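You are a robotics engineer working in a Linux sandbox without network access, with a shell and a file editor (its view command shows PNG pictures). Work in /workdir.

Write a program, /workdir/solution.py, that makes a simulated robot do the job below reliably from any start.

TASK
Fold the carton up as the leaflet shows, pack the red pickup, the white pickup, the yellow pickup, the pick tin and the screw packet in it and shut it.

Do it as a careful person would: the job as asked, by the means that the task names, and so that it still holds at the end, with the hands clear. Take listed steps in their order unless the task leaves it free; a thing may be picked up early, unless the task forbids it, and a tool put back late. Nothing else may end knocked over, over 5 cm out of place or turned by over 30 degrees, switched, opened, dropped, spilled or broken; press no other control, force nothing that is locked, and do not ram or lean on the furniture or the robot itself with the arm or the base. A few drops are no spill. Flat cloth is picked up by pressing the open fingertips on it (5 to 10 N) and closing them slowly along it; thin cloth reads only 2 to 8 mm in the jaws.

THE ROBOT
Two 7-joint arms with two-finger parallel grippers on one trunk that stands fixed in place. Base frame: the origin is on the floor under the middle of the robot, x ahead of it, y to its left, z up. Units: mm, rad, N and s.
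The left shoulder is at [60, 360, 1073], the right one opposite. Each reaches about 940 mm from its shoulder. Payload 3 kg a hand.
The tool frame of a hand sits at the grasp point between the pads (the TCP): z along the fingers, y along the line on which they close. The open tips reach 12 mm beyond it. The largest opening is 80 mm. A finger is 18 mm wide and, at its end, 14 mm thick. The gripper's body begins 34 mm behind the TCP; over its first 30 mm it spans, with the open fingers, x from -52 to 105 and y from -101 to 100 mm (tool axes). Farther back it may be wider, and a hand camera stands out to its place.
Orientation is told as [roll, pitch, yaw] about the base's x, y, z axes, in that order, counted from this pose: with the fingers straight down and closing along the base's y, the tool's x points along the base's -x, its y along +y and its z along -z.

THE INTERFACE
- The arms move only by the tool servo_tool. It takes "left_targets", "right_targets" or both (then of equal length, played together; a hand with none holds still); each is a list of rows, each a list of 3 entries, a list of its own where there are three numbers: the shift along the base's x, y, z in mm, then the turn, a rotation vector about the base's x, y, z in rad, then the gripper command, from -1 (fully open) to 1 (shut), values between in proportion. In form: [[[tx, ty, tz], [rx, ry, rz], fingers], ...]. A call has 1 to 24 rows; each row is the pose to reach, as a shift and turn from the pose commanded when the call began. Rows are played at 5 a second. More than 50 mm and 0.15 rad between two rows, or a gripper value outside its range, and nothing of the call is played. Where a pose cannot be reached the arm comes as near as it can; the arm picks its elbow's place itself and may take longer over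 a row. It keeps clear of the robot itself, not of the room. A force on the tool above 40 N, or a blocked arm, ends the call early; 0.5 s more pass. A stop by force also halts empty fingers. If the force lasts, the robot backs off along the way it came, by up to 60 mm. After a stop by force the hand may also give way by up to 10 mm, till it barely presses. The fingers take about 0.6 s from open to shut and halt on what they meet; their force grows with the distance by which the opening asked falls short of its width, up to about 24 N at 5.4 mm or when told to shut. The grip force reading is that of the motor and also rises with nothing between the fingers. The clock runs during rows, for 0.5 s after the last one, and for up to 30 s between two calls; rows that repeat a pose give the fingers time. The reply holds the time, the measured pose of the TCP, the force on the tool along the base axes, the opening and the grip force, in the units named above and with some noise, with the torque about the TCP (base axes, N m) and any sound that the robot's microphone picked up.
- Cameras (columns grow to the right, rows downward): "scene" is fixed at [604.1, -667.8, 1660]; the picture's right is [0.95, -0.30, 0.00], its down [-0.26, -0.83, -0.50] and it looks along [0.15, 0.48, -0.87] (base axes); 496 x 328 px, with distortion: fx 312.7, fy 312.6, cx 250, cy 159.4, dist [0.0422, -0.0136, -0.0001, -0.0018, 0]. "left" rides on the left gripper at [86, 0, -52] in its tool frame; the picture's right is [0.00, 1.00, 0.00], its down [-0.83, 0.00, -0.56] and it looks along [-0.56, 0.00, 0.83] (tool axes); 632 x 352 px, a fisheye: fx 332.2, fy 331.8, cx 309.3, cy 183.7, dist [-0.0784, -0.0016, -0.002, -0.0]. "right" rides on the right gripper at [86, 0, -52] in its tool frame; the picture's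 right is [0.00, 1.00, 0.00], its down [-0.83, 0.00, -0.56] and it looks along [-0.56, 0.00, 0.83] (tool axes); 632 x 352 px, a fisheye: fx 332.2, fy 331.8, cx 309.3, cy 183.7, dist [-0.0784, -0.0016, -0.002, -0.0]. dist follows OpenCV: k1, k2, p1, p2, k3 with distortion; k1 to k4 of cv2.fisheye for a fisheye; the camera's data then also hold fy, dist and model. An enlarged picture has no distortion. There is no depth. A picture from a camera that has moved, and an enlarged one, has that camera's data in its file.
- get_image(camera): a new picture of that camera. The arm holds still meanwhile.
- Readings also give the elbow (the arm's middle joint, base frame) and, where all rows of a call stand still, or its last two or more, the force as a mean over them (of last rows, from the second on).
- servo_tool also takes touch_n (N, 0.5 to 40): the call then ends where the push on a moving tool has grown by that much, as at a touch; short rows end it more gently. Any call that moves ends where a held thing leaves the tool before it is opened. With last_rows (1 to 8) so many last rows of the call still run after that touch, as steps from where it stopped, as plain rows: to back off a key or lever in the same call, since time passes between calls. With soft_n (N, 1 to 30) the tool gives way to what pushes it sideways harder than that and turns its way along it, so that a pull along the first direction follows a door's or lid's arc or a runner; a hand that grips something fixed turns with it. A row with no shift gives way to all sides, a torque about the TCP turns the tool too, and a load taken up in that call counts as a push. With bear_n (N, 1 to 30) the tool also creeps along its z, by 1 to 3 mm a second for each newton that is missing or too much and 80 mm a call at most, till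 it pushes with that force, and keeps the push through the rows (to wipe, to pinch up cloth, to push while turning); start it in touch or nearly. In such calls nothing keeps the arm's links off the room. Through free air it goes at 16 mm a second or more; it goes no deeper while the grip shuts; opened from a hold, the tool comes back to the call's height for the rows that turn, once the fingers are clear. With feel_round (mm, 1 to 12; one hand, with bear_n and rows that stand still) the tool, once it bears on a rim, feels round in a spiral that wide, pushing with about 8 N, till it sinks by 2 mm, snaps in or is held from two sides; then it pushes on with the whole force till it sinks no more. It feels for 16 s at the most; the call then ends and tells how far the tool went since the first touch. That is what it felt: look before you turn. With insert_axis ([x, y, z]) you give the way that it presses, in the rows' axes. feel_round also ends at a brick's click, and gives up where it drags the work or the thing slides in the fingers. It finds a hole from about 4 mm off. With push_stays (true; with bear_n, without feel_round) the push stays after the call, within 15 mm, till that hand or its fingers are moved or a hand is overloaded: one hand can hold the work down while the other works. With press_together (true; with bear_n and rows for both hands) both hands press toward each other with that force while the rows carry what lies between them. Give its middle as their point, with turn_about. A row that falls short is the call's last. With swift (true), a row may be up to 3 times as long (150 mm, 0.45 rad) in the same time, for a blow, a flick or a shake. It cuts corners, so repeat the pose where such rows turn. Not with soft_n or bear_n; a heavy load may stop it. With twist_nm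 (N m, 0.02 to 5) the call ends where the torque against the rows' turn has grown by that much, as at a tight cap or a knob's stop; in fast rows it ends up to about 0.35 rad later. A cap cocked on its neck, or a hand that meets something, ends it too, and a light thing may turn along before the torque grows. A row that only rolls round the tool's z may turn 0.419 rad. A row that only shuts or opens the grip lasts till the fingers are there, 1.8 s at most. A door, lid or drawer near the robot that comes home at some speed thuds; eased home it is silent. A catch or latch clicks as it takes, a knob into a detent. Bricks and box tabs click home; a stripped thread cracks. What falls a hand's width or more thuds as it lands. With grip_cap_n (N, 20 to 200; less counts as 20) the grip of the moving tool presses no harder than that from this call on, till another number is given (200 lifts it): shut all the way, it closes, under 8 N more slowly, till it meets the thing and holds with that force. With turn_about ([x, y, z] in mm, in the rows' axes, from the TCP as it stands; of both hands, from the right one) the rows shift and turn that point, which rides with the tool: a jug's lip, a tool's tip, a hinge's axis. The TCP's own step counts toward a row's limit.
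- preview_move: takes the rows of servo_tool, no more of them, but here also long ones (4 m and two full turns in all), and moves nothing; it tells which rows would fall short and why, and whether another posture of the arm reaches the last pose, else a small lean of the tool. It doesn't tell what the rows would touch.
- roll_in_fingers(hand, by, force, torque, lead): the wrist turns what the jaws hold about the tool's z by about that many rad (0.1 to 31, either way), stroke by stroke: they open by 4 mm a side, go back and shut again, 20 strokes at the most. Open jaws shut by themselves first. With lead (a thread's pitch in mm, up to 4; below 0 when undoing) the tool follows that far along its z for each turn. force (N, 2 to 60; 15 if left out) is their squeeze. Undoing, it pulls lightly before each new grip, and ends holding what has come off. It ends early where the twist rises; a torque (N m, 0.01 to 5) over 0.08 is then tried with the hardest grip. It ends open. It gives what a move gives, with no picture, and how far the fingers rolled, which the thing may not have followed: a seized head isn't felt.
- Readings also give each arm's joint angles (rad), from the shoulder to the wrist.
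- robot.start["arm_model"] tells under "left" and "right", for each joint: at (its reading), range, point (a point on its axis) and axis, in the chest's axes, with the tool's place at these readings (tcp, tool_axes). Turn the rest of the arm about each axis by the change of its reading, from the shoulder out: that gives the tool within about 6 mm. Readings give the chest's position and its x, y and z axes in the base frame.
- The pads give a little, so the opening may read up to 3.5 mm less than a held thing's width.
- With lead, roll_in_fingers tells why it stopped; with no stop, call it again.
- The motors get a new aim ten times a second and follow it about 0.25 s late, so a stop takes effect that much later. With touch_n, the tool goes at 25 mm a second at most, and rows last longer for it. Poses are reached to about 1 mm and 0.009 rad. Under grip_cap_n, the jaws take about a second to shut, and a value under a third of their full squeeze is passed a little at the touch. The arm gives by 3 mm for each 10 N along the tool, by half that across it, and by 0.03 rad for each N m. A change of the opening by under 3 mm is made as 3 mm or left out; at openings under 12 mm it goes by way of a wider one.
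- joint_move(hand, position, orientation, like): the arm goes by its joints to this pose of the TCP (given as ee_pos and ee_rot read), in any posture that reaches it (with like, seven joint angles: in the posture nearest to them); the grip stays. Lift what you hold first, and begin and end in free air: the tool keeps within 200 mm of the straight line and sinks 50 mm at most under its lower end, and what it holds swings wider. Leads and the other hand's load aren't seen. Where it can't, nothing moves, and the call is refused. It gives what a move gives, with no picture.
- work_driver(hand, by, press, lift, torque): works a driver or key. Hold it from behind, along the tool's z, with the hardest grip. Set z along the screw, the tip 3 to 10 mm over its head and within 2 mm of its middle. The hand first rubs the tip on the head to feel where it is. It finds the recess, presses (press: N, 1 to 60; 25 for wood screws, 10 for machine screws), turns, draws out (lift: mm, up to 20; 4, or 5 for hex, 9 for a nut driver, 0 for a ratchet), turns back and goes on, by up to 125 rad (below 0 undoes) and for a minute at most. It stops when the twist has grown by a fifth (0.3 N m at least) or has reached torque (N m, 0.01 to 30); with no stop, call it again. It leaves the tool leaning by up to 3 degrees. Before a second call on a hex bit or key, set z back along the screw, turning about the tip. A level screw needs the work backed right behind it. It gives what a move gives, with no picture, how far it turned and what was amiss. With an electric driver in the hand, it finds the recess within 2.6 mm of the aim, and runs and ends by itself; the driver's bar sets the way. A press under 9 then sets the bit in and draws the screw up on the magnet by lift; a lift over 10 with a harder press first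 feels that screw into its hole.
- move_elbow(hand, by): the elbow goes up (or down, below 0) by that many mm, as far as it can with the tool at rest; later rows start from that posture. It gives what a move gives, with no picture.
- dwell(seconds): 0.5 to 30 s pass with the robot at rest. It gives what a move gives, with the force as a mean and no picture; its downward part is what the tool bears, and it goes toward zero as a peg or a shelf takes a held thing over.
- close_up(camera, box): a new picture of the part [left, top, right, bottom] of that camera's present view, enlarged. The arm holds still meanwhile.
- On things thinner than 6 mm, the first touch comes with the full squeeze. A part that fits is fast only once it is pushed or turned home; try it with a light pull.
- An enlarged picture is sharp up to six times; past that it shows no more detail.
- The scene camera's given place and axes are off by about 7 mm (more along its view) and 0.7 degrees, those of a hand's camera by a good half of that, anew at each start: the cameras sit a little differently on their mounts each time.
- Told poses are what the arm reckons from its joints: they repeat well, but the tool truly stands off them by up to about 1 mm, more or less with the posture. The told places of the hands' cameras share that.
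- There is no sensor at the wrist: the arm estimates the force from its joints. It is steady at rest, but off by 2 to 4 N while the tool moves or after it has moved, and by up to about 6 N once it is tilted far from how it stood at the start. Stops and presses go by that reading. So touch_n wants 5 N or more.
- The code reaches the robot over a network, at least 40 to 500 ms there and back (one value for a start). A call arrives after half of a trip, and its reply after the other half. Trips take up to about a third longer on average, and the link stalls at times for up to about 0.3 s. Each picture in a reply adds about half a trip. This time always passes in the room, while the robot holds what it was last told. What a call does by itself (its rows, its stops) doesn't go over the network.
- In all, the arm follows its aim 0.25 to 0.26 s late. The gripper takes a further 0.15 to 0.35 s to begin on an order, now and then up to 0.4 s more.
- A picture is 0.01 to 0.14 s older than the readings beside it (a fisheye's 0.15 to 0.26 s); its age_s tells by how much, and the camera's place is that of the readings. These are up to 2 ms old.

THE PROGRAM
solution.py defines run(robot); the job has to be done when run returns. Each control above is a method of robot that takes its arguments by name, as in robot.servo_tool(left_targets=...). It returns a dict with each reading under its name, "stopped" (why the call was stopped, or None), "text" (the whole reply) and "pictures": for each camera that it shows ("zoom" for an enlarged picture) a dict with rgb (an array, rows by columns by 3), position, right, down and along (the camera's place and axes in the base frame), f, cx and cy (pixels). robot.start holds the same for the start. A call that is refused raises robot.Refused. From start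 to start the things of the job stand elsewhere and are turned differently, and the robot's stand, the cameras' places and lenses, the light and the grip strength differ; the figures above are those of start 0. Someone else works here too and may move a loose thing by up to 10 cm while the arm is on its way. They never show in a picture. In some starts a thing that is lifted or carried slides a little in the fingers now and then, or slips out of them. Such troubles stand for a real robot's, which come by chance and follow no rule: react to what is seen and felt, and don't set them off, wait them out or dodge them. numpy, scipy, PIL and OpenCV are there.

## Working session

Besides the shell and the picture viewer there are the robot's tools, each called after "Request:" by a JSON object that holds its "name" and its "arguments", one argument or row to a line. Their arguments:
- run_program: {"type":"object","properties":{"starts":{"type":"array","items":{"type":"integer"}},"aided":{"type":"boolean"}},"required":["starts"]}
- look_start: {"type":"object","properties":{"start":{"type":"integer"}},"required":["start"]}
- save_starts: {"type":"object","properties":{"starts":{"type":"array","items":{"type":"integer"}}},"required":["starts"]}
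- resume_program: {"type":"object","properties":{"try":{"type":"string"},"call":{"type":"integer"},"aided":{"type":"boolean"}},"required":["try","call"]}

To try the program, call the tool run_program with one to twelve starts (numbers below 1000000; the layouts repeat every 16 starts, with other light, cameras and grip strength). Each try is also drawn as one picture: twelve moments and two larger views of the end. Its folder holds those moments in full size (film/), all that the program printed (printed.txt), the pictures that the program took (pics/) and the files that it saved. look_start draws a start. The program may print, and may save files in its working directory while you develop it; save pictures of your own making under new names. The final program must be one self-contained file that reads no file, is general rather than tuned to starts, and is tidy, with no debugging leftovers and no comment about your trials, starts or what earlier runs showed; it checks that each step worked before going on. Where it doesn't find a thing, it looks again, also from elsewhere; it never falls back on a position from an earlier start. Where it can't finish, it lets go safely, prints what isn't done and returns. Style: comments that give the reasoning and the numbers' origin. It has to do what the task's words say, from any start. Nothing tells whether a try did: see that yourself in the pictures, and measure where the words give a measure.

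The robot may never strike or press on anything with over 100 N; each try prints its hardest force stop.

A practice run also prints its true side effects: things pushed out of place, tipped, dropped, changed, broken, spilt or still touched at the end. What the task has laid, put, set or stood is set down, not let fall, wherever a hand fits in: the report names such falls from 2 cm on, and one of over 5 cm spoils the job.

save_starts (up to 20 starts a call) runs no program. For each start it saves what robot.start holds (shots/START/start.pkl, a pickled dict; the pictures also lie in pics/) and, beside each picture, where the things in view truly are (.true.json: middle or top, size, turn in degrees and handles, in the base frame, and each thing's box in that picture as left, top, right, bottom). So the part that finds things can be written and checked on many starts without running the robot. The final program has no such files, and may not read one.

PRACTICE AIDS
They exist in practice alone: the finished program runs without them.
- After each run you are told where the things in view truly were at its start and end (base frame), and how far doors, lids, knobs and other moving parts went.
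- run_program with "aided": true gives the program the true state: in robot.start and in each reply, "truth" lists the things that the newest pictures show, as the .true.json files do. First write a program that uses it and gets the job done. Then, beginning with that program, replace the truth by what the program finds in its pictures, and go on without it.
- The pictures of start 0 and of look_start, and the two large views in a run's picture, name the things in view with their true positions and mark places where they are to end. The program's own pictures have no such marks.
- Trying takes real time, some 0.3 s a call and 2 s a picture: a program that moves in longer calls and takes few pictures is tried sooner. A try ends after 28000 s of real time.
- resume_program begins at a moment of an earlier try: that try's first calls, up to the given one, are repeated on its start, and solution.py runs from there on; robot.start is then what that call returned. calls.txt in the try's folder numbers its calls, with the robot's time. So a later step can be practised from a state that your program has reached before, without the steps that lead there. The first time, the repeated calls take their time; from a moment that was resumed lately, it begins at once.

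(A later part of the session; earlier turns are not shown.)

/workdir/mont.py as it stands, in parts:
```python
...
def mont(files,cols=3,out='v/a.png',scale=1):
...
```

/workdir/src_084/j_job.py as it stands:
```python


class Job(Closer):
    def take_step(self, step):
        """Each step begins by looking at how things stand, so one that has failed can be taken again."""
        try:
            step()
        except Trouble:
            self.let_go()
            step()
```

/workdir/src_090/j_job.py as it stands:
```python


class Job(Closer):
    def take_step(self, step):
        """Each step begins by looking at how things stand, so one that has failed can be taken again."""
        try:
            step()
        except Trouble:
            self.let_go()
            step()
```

```bash
cd /workdir && cat src/e_setup.py && cat mk && cat src/x_try.py && cat src/z_dev.py
```

```text
# ---------------------------------------------------------------- the job

POSE_SPREAD = {'x': 15, 'y': 15, 'yaw': 4}
OVERHANG_AT = 60        # the blank is folded with its middle this far in from the table's front edge


class Bench:
    """What is known of the table and the carton, and the looks and small moves that all steps share."""

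    def __init__(self, robot):
        self.robot = robot
        self.hands = Hands(robot)
        self.mount = {hand: dict.fromkeys(MOUNT, 0.0) for hand in (LEFT, RIGHT)}
        self.mat = {}
        self.pressing = {}          # the hands that hold card down, and at which point
        self.loaded = set()         # the hands that carry a thing
        self.carton = None
        self.front = None           # the table's front edge, as a frame with +x across the table
        self.room = None            # in that frame, the y up to which the table is clear beyond the carton

    # -- small moves, given in the carton frame

    def axes(self, yaw, lean_x=0, lean_y=0):
        return self.carton.axes @ pointing(yaw, lean_x, lean_y)

    def height(self, above):
        return self.carton['z'] + above

    def park(self, hand):
        """Out of the other hand's way, and of its camera's."""
        side = 1 if hand == LEFT else -1
        place = vec(520, 200 if hand == LEFT else -560, 1020)
        self.hands.travel(hand, place, pointing(-90 * side), OPEN, over=self.hands.tcp[hand][2] + 60)

    def press(self, hand, point, axes, opening, force, over=110):
        """Hold the card down with the fingertips."""
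        if hand in self.pressing:
            return
        tcp = self.carton.place(*point) - leading(axes, -UP, opening)
        self.hands.travel(hand, tcp + UP * 20, axes, opening, self.height(over))
        # A pressing arm creeps away from its shoulder by a quarter of its give, so aim that much nearer.
        inward = unit((SHOULDER[hand] - tcp) * (1, 1, 0))
        self.hands.go(hand, to(tcp + UP * 5, mm=15), to(tcp + (inward / 4 - UP) * force * GIVE, mm=2))
        if self.hands.lag(hand)[2] < force * GIVE / 3:
            raise Trouble('the holding hand found nothing to press on')
        self.pressing[hand] = point

    def lift_off(self, hand, by=80):
        self.pressing.pop(hand, None)
        self.hands.go(hand, *self.hands.relieve(hand), to(self.hands.measured(hand)[0] + UP * by, mm=30))

    def let_go(self):
        """After trouble: take the pushes out, open what is pinched and draw both hands back along their fingers."""
        for hand in (RIGHT, LEFT):
            try:
                if hand in self.pressing:
                    self.lift_off(hand)
                    continue
                tcp, axes = self.hands.measured(hand)
                if self.carton and tcp[2] < self.height(200):
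                    pinches = self.hands.opening[hand] < self.hands.width(hand) - 1.5
                    self.hands.go(hand, to(tcp, opening=self.hands.width(hand) + 14 * pinches, mm=5, wait=0.6),
                                  to(tcp - axes[:, 2] * 60, mm=12), to(tcp - axes[:, 2] * 60 + UP * 30))
            except Blocked:
                continue

    def achieve(self, what, is_done, act, tries=3):
        """Act till the check passes. After a blocked move the hands are taken off and the step starts afresh."""
        reason = 'it did not stay'
        for attempt in range(tries + 1):
            try:
                if is_done():
                    return
                if attempt < tries:
                    act(attempt)
            except Trouble as trouble:
                print(f'Trouble with {what}: {trouble}.')
                reason = trouble
                self.let_go()
        raise Trouble(f'{what} ({reason})')

    # -- looks

    def view(self, hand):
        # A picture is up to 0.26 s older than the readings, so the arm has to have stood still before.
        self.hands.go(hand, to(wait=0.2))
        picture = self.robot.get_image(camera=hand)['pictures'][hand]
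        if hand not in self.mat:
            self.mat[hand] = mat_tint(picture['rgb'])
        return View(picture, self.mount[hand], self.mat[hand])

    def view_from(self, hand, tcp, axes, over=110):
        self.hands.travel(hand, tcp, axes, 0 if hand in self.loaded else OPEN, self.height(over))
        return self.view(hand)

    def observe(self, hand, point, angles, scans=(), loose=(), over=110):
        """Look at the carton from a pose in its own frame, and bring its place and creases up to date.

        `scans` maps the creases whose angle is in doubt to their possible range; those in `loose` are only refined.
        """
        views = []
        for shift in (vec(0, 0, 0), vec(-30, 0, 60), vec(30, 0, 110)):      # from elsewhere, if it isn't found
            views.append(self.view_from(hand, self.carton.place(*(shift + point)), self.axes(*angles), over))
            carton, share = self.interpret(views, self.carton, dict(scans), loose)
            if share < 0.6:     # someone may have moved it
                moved, _ = search_carton(views[-1], self.carton, np.arange(-45, 46, 3), 140)
                carton, share = max((carton, share), self.interpret(views, moved, dict(scans), loose),
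                                    key=lambda result: result[1])
            if share >= 0.4:
                self.carton = carton
                return views[-1]
        raise Trouble('the carton is not where it was, nor near there')

    @staticmethod
    def interpret(views, expected, scans, loose):
        """The carton's place and the creases' angles mislead each other, so each is tried first in turn."""
        results = []
        for carton in (fit_carton(views, expected, POSE_SPREAD, reaches=(16, 8, 4), ignore=scans)[0], Carton(expected)):
            for crease, (low, high) in scans.items():
                carton[crease] = scan_crease(views, carton, crease, np.arange(low, high + 1, 2.0))
            spreads = {**POSE_SPREAD, **dict.fromkeys([*scans, *loose], 5)}
            results.append(fit_carton(views, carton, spreads, reaches=(8, 4, 3)))
        return max(results, key=lambda result: result[1])

    # -- finding the blank

    def find_blank(self):
        """Look over the table ahead for the flat blank, at any turn and on any usual table height."""
        for x, y in ((720, -240), (700, 0), (680, -460)):
            self.hands.travel(RIGHT, vec(x, y, 1030), pointing(0, 20), OPEN, over=1030)
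            view = self.view(RIGHT)
            found = [search_carton(view, Carton.flat(x, y, z, 0), np.arange(-180, 180, 4), 260)
                     for z in (700, 740, 780)]
            blank, share = fit_carton([view], max(found, key=lambda result: result[1])[0],
                                      {'x': 50, 'y': 50, 'z': 30, 'yaw': 10}, reaches=(20, 14, 8, 4, 3))
            if share > 0.55:
                self.carton = blank
                return view
        raise Trouble('the blank was not found')

    def survey(self):
        """Find the blank, and use its known outline to learn how the right camera really sits."""
        self.park(LEFT)
        views = [self.find_blank()]
        middle = self.carton.place(0, -75, 0)
        for shift, angles in (((-30, -30, 160), (90, -10, -15)), ((-90, 0, 220), (180, -10, 0)),
                              ((-40, 60, 200), (90, 0, 0))):
            views.append(self.view_from(RIGHT, middle + shift, pointing(*angles)))
        spreads = {'x': 50, 'y': 50, 'yaw': 10}
        self.carton, _ = fit_carton(views, self.carton, {**spreads, 'z': 30}, [self.mount[RIGHT]], (20, 12, 6, 3))
        # Pictures can't tell a lower table from a camera set further back; a touch does.
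        tcp = self.carton.place(0, 0, CARD + TIP)
        self.hands.travel(RIGHT, tcp + UP * 25, pointing(90), 0, self.height(110))
        if not self.hands.go(RIGHT, to(tcp + UP * 12, mm=5), to(tcp - UP * 20, mm=1.2), touch_n=6):
            raise Trouble('the table was not felt')
        self.hands.go(RIGHT, to(self.hands.tcp[RIGHT] - UP * 3, mm=1.5, wait=0.4))
        self.carton['z'] = self.hands.measured(RIGHT)[0][2] - TIP - CARD + 0.3 * self.hands.lag(RIGHT)[2]
        self.report('touch', RIGHT, ())
        self.lift_off(RIGHT)
        self.carton, _ = fit_carton(views, self.carton, spreads, [self.mount[RIGHT]], (12, 6, 3, 3))
        if min(fit_carton([view], self.carton, POSE_SPREAD, reaches=(3,))[1] for view in views) < 0.45:
            raise Trouble('the pictures of the blank do not agree')
        x, yaw = table_front(views, self.carton['z'])
        self.front = Carton.flat(x, 0, self.carton['z'], yaw)
        self.room = self.clear_up_to(views)

    def on_table(self):
        """The carton's distance in from the table's front edge, its place along it and its turn against it."""
        x, y, _ = self.front.axes.T @ (self.carton.place(0, 0, 0) - self.front.place(0, 0, 0))
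        return x, y, wrap(self.carton['yaw'] - self.front['yaw'])

    def laid_at(self, x, y, yaw=0):
        """The carton as it would lie at such a place on the table."""
        x, y, _ = self.front.place(x, y, 0)
        return self.carton.changed({'x': x, 'y': y, 'yaw': self.front['yaw'] + yaw})

    def clear_up_to(self, views):
        """How far toward the left the strip of table that the carton needs shows bare mat (or the carton)."""
        step, start = 3.0, self.on_table()[1]
        grid = table_grid((32, 200), (start, start + 420), 0, step) @ self.front.axes.T + self.front.place(0, 0, 0)
        clear = np.zeros(grid.shape[:2], bool)
        for view in views:
            clear |= np.logical_and(*view.shows_mat(grid))
        covered = np.isfinite(self.carton.first_hit(views[-1].camera()[0], grid.reshape(-1, 3))).reshape(clear.shape)
        clear |= cv2.dilate(covered.astype(np.uint8), np.ones((5, 5))) > 0
        taken = cv2.morphologyEx((~clear).astype(np.uint8), cv2.MORPH_OPEN, np.ones((4, 4))).any(1)
        return start + step * (taken.argmax() if taken.any() else len(taken))

    # -- bringing the blank to the table's edge

    def shove(self, contacts, goal):
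        """Push the blank to the goal with the two open fingers on these two points of its edge."""
        a, b = vec(*contacts[0], 0), vec(*contacts[1], 0)
        way = np.cross(UP, unit(b - a))
        opening = np.linalg.norm(b - a) - FINGER
        yaw = wrap(math.degrees(math.atan2(way[1], way[0])) - 45, 180) + 45
        # Leaning the way of the push makes the fingertips' lowest edge lead, which the 3 mm card needs.
        axes = pointing(yaw, *(way[:2] * (18 if way[0] < -0.5 else 6)))

        def pose(carton, back=0):
            turned = carton.axes @ axes
            tip = turned @ vec(HALF_FINGER * np.sign(axes[:, 0] @ way), 0, TIP)
            return carton.place(*((a + b) / 2 - way * back)) - tip, turned

        tcp, turned = pose(self.carton, back=9)
        self.hands.travel(RIGHT, tcp + UP * 25, turned, opening, self.height(90))
        self.hands.go(RIGHT, to(tcp + UP * 5, mm=15), to(tcp, mm=2), to(pose(self.carton)[0], mm=4),
                      to(*pose(goal), mm=8, deg=1.7), to(pose(goal, back=6)[0] + UP * 3, mm=6),
                      to(pose(goal, back=6)[0] + UP * 60))
        self.carton = goal

    def folding_range(self):
        """Where along the table the blank may lie to be folded."""
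        # Its front end must clear what lies beyond it, and the far front ear (128, 130) be in the left hand's reach.
        y_most = min(self.room - 205, -160)
        ahead = self.front['x'] + OVERHANG_AT + 128 - SHOULDER[LEFT][0]
        return min(SHOULDER[LEFT][1] - 130 - math.sqrt(max(835 ** 2 - ahead ** 2, 0)), y_most - 16), y_most

    def next_shove(self):
        """Which edge to push and where to, or None if the blank lies right."""
        x, y, yaw = self.on_table()
        far_side = (135.5, -22), (133.5, -112)
        y_least, y_most = self.folding_range()
        if abs(yaw) > 7 and x > OVERHANG_AT + 15:
            # Pushed about 150 mm off its middle, the blank turns about a point as far off on the other side.
            contacts, pivot = (((122.8, -190), (122.8, -268)), 70) if yaw > 0 else (((135.5, 30), (133.5, 116)), -225)
            if np.linalg.norm((self.carton.place(*contacts[0], 0) - SHOULDER[RIGHT])[:2]) > 800:
                return far_side[::-1], self.laid_at(x - 45 * cos(yaw), y - 45 * sin(yaw), yaw * 0.85)
            left = yaw - np.clip(yaw, -22, 22)
            return (sorted(contacts, key=lambda p: p[1]),
                    self.laid_at(x - pivot * (sin(yaw) - sin(left)), y + pivot * (cos(yaw) - cos(left)), left))
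        if y > y_most:
            return ((45, 192.8), (-45, 192.8)), self.laid_at(x, max(y_most - 12, (y_most + y_least) / 2))
        if y < y_least:
            return ((-45, -339), (45, -339)), self.laid_at(x, min(y_least + 25, (y_most + y_least) / 2))
        if x < OVERHANG_AT - 5 or (abs(yaw) > 2.5 and x < OVERHANG_AT + 3):
            return ((-135.5, -22), (-133.5, -112)), self.laid_at(OVERHANG_AT + 8 + 3 * abs(yaw), y)
        if x > OVERHANG_AT + 3:
            return far_side[::-1], self.laid_at(OVERHANG_AT, y)
        return None

    def lay_blank(self):
        """Lay the blank square to the table, its near edges over the front edge, where a finger gets under them."""
        def lies_right():
            self.observe(RIGHT, (10, -50, 230), (0, 15, 0))
            return self.next_shove() is None

        self.achieve('laying the blank at the edge', lies_right, lambda _: self.shove(*self.next_shove()), tries=10)

    def calibrate_left(self):
        """The blank's place is known by now, so its outline tells how the left camera sits."""
        self.park(RIGHT)
        views = [self.view_from(LEFT, self.carton.place(*point), self.axes(*angles))
                 for point, angles in (((20, 90, 210), (0, 10, 10)), ((10, 110, 190), (-90, 0, 0)),
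                                       ((-20, 110, 210), (-170, -10, 10)))]
        self.carton, share = fit_carton(views, self.carton, {'x': 0.2, 'y': 0.2, 'yaw': 0.05}, [self.mount[LEFT]],
                                        (24, 20, 12, 6, 3, 3))
        if share < 0.5:
            raise Trouble("the left camera's pictures of the blank do not agree")

#!/bin/bash
# mk Class "stages"
cd /workdir; cat src/[a-x]_*.py src/z_dev.py > solution.py
cat >> solution.py <<F
def run(robot):
    ${3:-pass}
    j=dev($1)(robot); j.stages("$2")
    pickle.dump(0,open('done.pkl','wb')); print("-"*300)
F


class Try(Closer):
    def peek(self, v, share):
        t = true_carton(self.spy); c = self.carton
        pickle.dump(dict(pic=v.picture, mount=v.mount, mat=self.mat[RIGHT], prior=dict(self.carton), true=t and dict(t)), open(f'peek_{self.spy.n}.pkl', 'wb'))
        self.report(f'peek{self.spy.n} q{share:.2f} back {c["back"]:.0f} lid {c["lid"]:.0f} /', RIGHT, K)

    def pack2(self):
        self.dropped = set(); self.pack()

    def lower_into_tray(self, thing, axes):
        if not hasattr(self, 'dropped') or thing.name in self.dropped: return super().lower_into_tray(thing, axes)
        self.dropped.add(thing.name); H = self.hands; T = self.spy.truth
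        up = H.tcp[LEFT] + UP * 26; high = self.height(93)
        H.go(LEFT, to(up, mm=8))
        def at(name, d, yaw=0):
            t = T[name]; a = wrap(t['yaw'], 180) % 180
            return [to(vec(*(vec(*t['centre']) + turn(UP * a) @ vec(*d, 0))[:2], up[2]), pointing(a - 180 + yaw))]
        def tray(x, y, yaw, z): return [to(vec(*up[:2], high)), to(vec(*self.carton.place(x, y, 0)[:2], high), self.axes(yaw)), to(self.carton.place(x, y, z))]
        legs = {'screw packet': lambda: at('yellow pickup', (10, 12)), 'yellow pickup': lambda: at('white pickup', (0, 24)),
                'pick tin': lambda: tray(56, 48, -50, 93), 'white pickup': lambda: tray(0, 108, 0, 75), 'red pickup': lambda: tray(-20, 62, -90, 93)}[thing.name]()
        H.go(LEFT, *legs, to(opening=70, wait=0.8)); print('  DROP', thing.name)
        raise Trouble('test drop')

    def shut2(self):
        self.skip = 1; self.shut()

    def tuck_flap(self):
        if getattr(self, 'skip', 0): self.skip = 0; self.hands.go(RIGHT, *[to(*self.astride(g), mm=3, deg=2.3) for g in (40, 34, 28, 22, 16, 10)]); return
        super().tuck_flap()


# ================================================================ dev harness
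import pickle, glob, copy, time
import sys,os; sys.path.insert(0,'/workdir'); import coll
QS=0; CL=12; TRACE={}
TN={'front':'front wall','top':'wall top','inner':'inner wall','back':'back wall','lid':'lid','flap':'lid flap'}
for _s,_n in((NEAR,'right'),(FAR,'left')): TN.update({('side',_s):_n+' side',('front ear',_s):_n+' front ear',('back ear',_s):_n+' back ear',('wing',_s):_n+' lid wing'})
def short(k): return k[:2].upper() if isinstance(k,str) else ''.join(w[0] for w in k[0].split()).upper()+'nf'[k[1]>0]
def qs(r): return ' '.join(h[0].upper()+'['+' '.join('%.2f'%v for v in r[h+'_joint angles'])+']' for h in(LEFT,RIGHT))
def trace(fn,step,keys): TRACE[fn]=step,[k for n in keys.split() for k in TN if short(k)==n]
class Spy:
    def __init__(s,robot): s._r=robot; s.start=robot.start; s.Refused=robot.Refused; s.n=0; s.cl=99; s.w=[]; s.truth={}; s.fresh=set(); s.eat(robot.start)
    def eat(s,r):
        T=[t for t in r.get('truth') or [] if 'centre' in t]
        if T: s.fresh={t['name'] for t in T}
        for t in T: s.truth[t['name']]=t
        if r.get('stopped') and 'asked' not in r['stopped']: print('   STOP',r['stopped'][:110])
        for l in r.get('text','').split('\n'):
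            if 'out of reach' in l or 'heard' in l or 'leant' in l: print('   NOTE',l[:170].replace('out of reach, approached as far as the arm can','short'),*([qs(r)] if 'reach' in l else []))
        if s.n and 'left_joint angles' in r:
            cl=coll.clear(np.array(r['left_joint angles']),r['left_grip_width'],np.array(r['right_joint angles']),r['right_grip_width'])
            if cl[0]<CL and abs(cl[0]-s.cl)>3: print('   near',s.n,*cl)
            s.cl=cl[0]
            w=[h for h in(LEFT,RIGHT) if abs(r[h+'_joint angles'][2])>1.1 or abs(r[h+'_joint angles'][4])>2.3]
            if w!=s.w: s.w=w; print('   wound',s.n,w,qs(r))
        return r
    def __getattr__(s,k):
        f=getattr(s._r,k)
        def g(**kw): s.n+=1; return s.eat(f(**kw))
        return g
def true_carton(spy):
    T=spy.truth
    if 'carton' not in T: return None
    c=T['carton']; d=Carton.flat(*c['centre'][:2],740,wrap(c['yaw']-180))
    for k,n in TN.items():
        if 'carton '+n in T: d[k]=T['carton '+n].get('now',0)
    if 'carton lid' in T:
        q=d.axes.T@(vec(*T['carton lid']['centre'])-d.place(0,0,0)); e=lambda t:vec(0,-cos(t),sin(t))
        d['back']=min(np.arange(-10,100),key=lambda a:np.linalg.norm(vec(0,-86.5,1.5)+49.5*e(a)+81*e(a+d['lid'])-q))
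    return d
def dev(Base):
    class Dev(Base):
        show=()
        def __init__(s,robot): s.spy=Spy(robot); s.data=[]; s.saved={}; s.seen=[]; super().__init__(s.spy); s.hook()
        def hook(s):
            H=s.hands; tg=H.together
            def together(paths,**o):
                import traceback
                w=[f.name for f in traceback.extract_stack()]; k=next((k for k in TRACE if k in w and 'travel' not in w),None)
                if not k or o: return tg(paths,**o)
                step,keys=TRACE[k]; n=len(next(iter(paths.values())))
                for i in range(0,n,step):
                    tg({h:l[i:i+step] for h,l in paths.items()}); s.report(f'{k[:5]}{min(i+step,n)}',list(paths)[-1],keys)
            H.together=together
        def report(s,tag,hand=LEFT,keys=('front','top','inner',('side',NEAR),('side',FAR),('front ear',NEAR),('front ear',FAR))):
            t=true_carton(s.spy); f=lambda v:' '.join('%.0f'%x for x in v)
            print('  ',tag,f'e[{f(s.hands.lag(hand))}] F[{f(s.hands.force(hand))}] w{s.hands.width(hand):.0f}',*([f'{short(k)}{t[k]:.0f}' for k in keys]+['d',f([t[k]-s.carton[k] for k in('x','y','yaw')])] if t else []))
        def note(s,thing,middle,margin):
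            if margin: return
            t=s.spy.truth.get(thing.name); p,yaw=s.seen_at[thing]
            pickle.dump(dict(pic=s.seen[-1].picture,mount=dict(s.mount[LEFT]),mat=s.mat[LEFT],truth=s.spy.truth,thing=thing.name),open('it%d.pkl'%s.spy.n,'wb'))
            print(f'  thing{s.spy.n} {thing.name} {p[0]:.0f} {p[1]:.0f} {yaw:.0f} r{reach_of(p):.0f} q{LAST:.2f} in {middle[0]:.0f} {middle[1]:.0f}',*(['err %.1f %.1f %.0f z%.0f tilt%.0f'%(p[0]-t['centre'][0],p[1]-t['centre'][1],0 if thing.round else wrap(yaw-t['yaw'],180),t['centre'][2],t['tilt'])] if t else []))
        def feel_down(s,z):
            t=super().feel_down(z); s.report(f'felt {t:.1f}',LEFT,()); return t
        def view(s,hand):
            v=super().view(hand); s.seen.append(v); return v
        def observe(s,hand,point,angles,scans=(),loose=(),**o):
            prior=Carton(s.carton); s.seen=[]
            try: v=super().observe(hand,point,angles,scans,loose,**o)
            finally:
                t=true_carton(s.spy); s.data.append(dict(hand=hand,pics=[x.picture for x in s.seen],mount=dict(s.mount[hand]),mat=s.mat[hand],prior=dict(prior),scans=dict(scans),loose=list(loose),got=dict(s.carton),true=t and dict(t),stage=s.stage))
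                pickle.dump(s.data[-1],open('obs%04d.pkl'%s.spy.n,'wb')); s.data.clear()
            c=s.carton; q=fit_carton([v],c,{'x':.01},reaches=(3,))[1]
            print(f'  see{s.spy.n} {hand[0]} q{q:.2f} {c["x"]:.0f} {c["y"]:.0f} {c["yaw"]:.1f}',*(['err',*['%.1f'%(c[k]-t[k]) for k in('x','y','yaw')]] if t else []),*[f'{short(k)}{c[k]:.0f}'+(f'/{t[k]:.0f}' if t else '') for k in [*scans,*loose]],*([qs(s.hands.reading)] if QS else []))
            return v
        def state(s):
            d={k:v for k,v in s.__dict__.items() if k not in('robot','hands','spy','data','saved','seen','seen_at','slipped','let_in','to_redo')}
            d={k:(('C',dict(v)) if isinstance(v,Carton) else v) for k,v in d.items()}
            return copy.deepcopy((d,s.hands.tcp,s.hands.axes,s.hands.opening,s.hands.clicks,s.spy.truth,s.spy.n))
        def key(s): r=s.hands.reading; return (r['clock'],*r['left_ee_pos'],*r['right_ee_pos'])
        def restore(s):
            k0=np.array(s.key()); ds=lambda k:np.linalg.norm((k-k0)*[.3,1,1,1,1,1,1])
            for f in sorted(glob.glob('/workdir/runs/*/ckpt.pkl'),reverse=True):
                D=pickle.load(open(f,'rb')); k=min(D,key=ds)
                if ds(k)<1.2:
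                    d,s.hands.tcp,s.hands.axes,s.hands.opening,s.hands.clicks,tr,s.spy.n=D[k]; s.spy.truth={**tr,**s.spy.truth}
                    s.__dict__.update({k:(Carton(v[1]) if isinstance(v,tuple) and v[0]=='C' else v) for k,v in d.items()}); s.pressing=s.pressing if isinstance(s.pressing,dict) else {h:(0,163,CARD) for h in s.pressing}; print('restored',f[14:-9],s.stage); return s.stage
            D=pickle.load(open(f'/workdir/runs/{FROM[0]}/ckpt.pkl','rb')); d,*_,tr,n=[v for v in D.values() if v[0]['stage']==FROM[1]][0]
            s.spy.truth={**tr,**s.spy.truth}; s.spy.n=FROM[2]
            s.__dict__.update({k:(Carton(v[1]) if isinstance(v,tuple) and v[0]=='C' else v) for k,v in d.items()}); s.pressing={}; s.carton.update(FROM[3]); print('loosely restored'); return s.stage
        def stages(s,names):
            names=names.split()
            if s.hands.reading['clock']>0: r=s.restore(); names=names[names.index(r):] if r in names[:-1] else names
            for n in names:
                s.stage=n; s.saved[s.key()]=s.state(); pickle.dump(s.saved,open('ckpt.pkl','wb')); print(f'== {n} call {s.spy.n} t{s.hands.reading["clock"]:.0f}')
                if n=='end': break
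                try: take_step(s,getattr(s,n))
                except Trouble as t: print('TROUBLE',t); break
                if n=='survey': print('   z %.2f'%s.carton['z'],'front %.0f %.1f'%(s.front['x'],s.front['yaw']),'room %.0f'%s.room,[round(float(v),1) for v in s.mount[RIGHT].values()])
                if n=='calibrate_left': print('  ',[round(float(v),1) for v in s.mount[LEFT].values()])
    return Dev
```

```bash
cd /workdir && cat mont.py && python3 -c "
from mont import mont
mont(['runs/099_start51/pics/%s_left.png'%n for n in ('196','202','210','230','237','246')],cols=2)"
```

```text
import sys,glob,numpy as np,cv2
from PIL import Image
def mont(files,cols=3,out='v/a.png',scale=1):
    ims=[np.array(Image.open(f).convert('RGB')) for f in files]
    H=max(i.shape[0] for i in ims); W=max(i.shape[1] for i in ims)
    o=[]
    for f,i in zip(files,ims):
        z=np.zeros((H,W,3),np.uint8); z[:i.shape[0],:i.shape[1]]=i; cv2.putText(z,f.split('/')[-1][:-4],(4,14),0,.5,(255,0,0),1); o.append(z)
    cols=min(cols,len(o))
    while len(o)%cols: o.append(o[0]*0)
    m=np.vstack([np.hstack(o[i:i+cols]) for i in range(0,len(o),cols)])
    if scale!=1: m=cv2.resize(m,None,fx=scale,fy=scale,interpolation=cv2.INTER_AREA)
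    Image.fromarray(m).save(out)
if __name__=='__main__':
    run=sys.argv[1] if len(sys.argv)>1 and sys.argv[1]!='-' else sorted(glob.glob('runs/*'))[-1]
    if not run.startswith('runs'): run=glob.glob(f'runs/{int(run):03d}_*')[0]
    pat=sys.argv[2] if len(sys.argv)>2 else '*'
    fs=[f for f in sorted(glob.glob(f'{run}/pics/{pat}.png')) if '/000_' not in f]
    if len(sys.argv)>3: fs=eval('fs['+sys.argv[3]+']')
    print(run,len(fs)); mont(fs,cols=int(sys.argv[4]) if len(sys.argv)>4 else (2 if len(fs)<5 else 3),scale=float(sys.argv[5]) if len(sys.argv)>5 else (1 if len(fs)<5 else .8))
```

View /workdir/v/a.png

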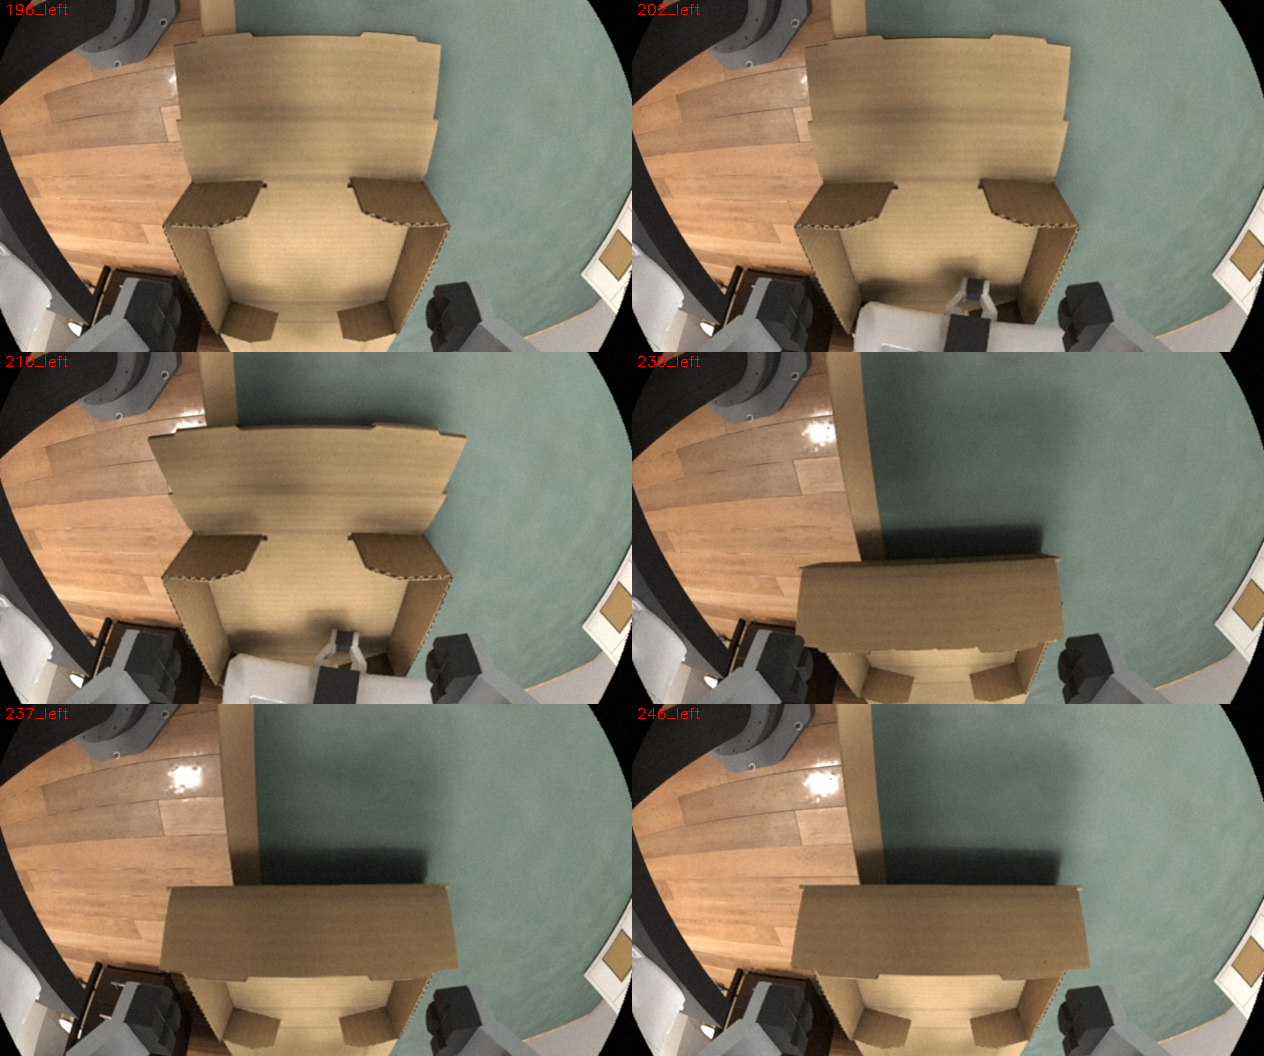

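```bash
cd /workdir && cat pr.sh && ./mk Try "survey lay_blank calibrate_left fold_sides fold_ears stand_sides fold_front end" "Try.achieve=lambda s,w,d,a,tries=3: Bench.achieve(s,w,d,a,min(tries,3) if 'front wall' in w else tries); globals().update(take_step=lambda s,f:f())" && cat src/j_job.py && tail -5 solution.py
```

```text
#!/bin/bash
# pr.sh [from-pattern] [width] : logs of the newest run(s)
n=$(ls -d /workdir/runs/* | tail -1 | xargs basename | cut -c1-3); n=${R:-$n}
for d in /workdir/runs/${n}_start${S:-*}; do echo "## $(basename $d)"; grep -v '^[.-]*$' $d/printed.txt | sed -n "/${1:-.}/,\$p" | cut -c1-${2:-150}; done


# ---------------------------------------------------------------- the whole job

def take_step(job, step):
    """Each step begins by looking at how things stand, so one that has failed can be taken again."""
    try:
        step()
    except Trouble as trouble:
        print(f'Taking a step again after trouble with {trouble}.')
        job.let_go()
        step()


def give_up(job):
    job.let_go()
    for hand in (LEFT, RIGHT):
        with contextlib.suppress(Blocked):
            job.park(hand)


def run(robot):
    job = Closer(robot)
    stages = {'laying out the blank': (job.survey, job.lay_blank, job.calibrate_left),
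              'the sides and their ears': (job.fold_sides, job.fold_ears, job.stand_sides),
              'the front wall': (job.fold_front,),
              'the back wall': (job.fold_back,),
              "the lid's wings and flap": (job.start_wings, job.fold_wings, job.fold_flap),
              'packing': (job.pack,),
              'shutting the lid': (job.shut,)}
    for done, steps in enumerate(stages.values()):
        try:
            for step in steps:
                take_step(job, step)
        except Exception as trouble:        # whatever it is, the hands must not be left pressing or holding
            give_up(job)
            print(f'Gave up: {trouble}. Not done: {"; ".join(list(stages)[done:])}.')
            return
    print('The carton is folded, packed and shut.')
    return Dev
def run(robot):
    Try.achieve=lambda s,w,d,a,tries=3: Bench.achieve(s,w,d,a,min(tries,3) if 'front wall' in w else tries); globals().update(take_step=lambda s,f:f())
    j=dev(Try)(robot); j.stages("survey lay_blank calibrate_left fold_sides fold_ears stand_sides fold_front end")
    pickle.dump(0,open('done.pkl','wb')); print("-"*300)
```

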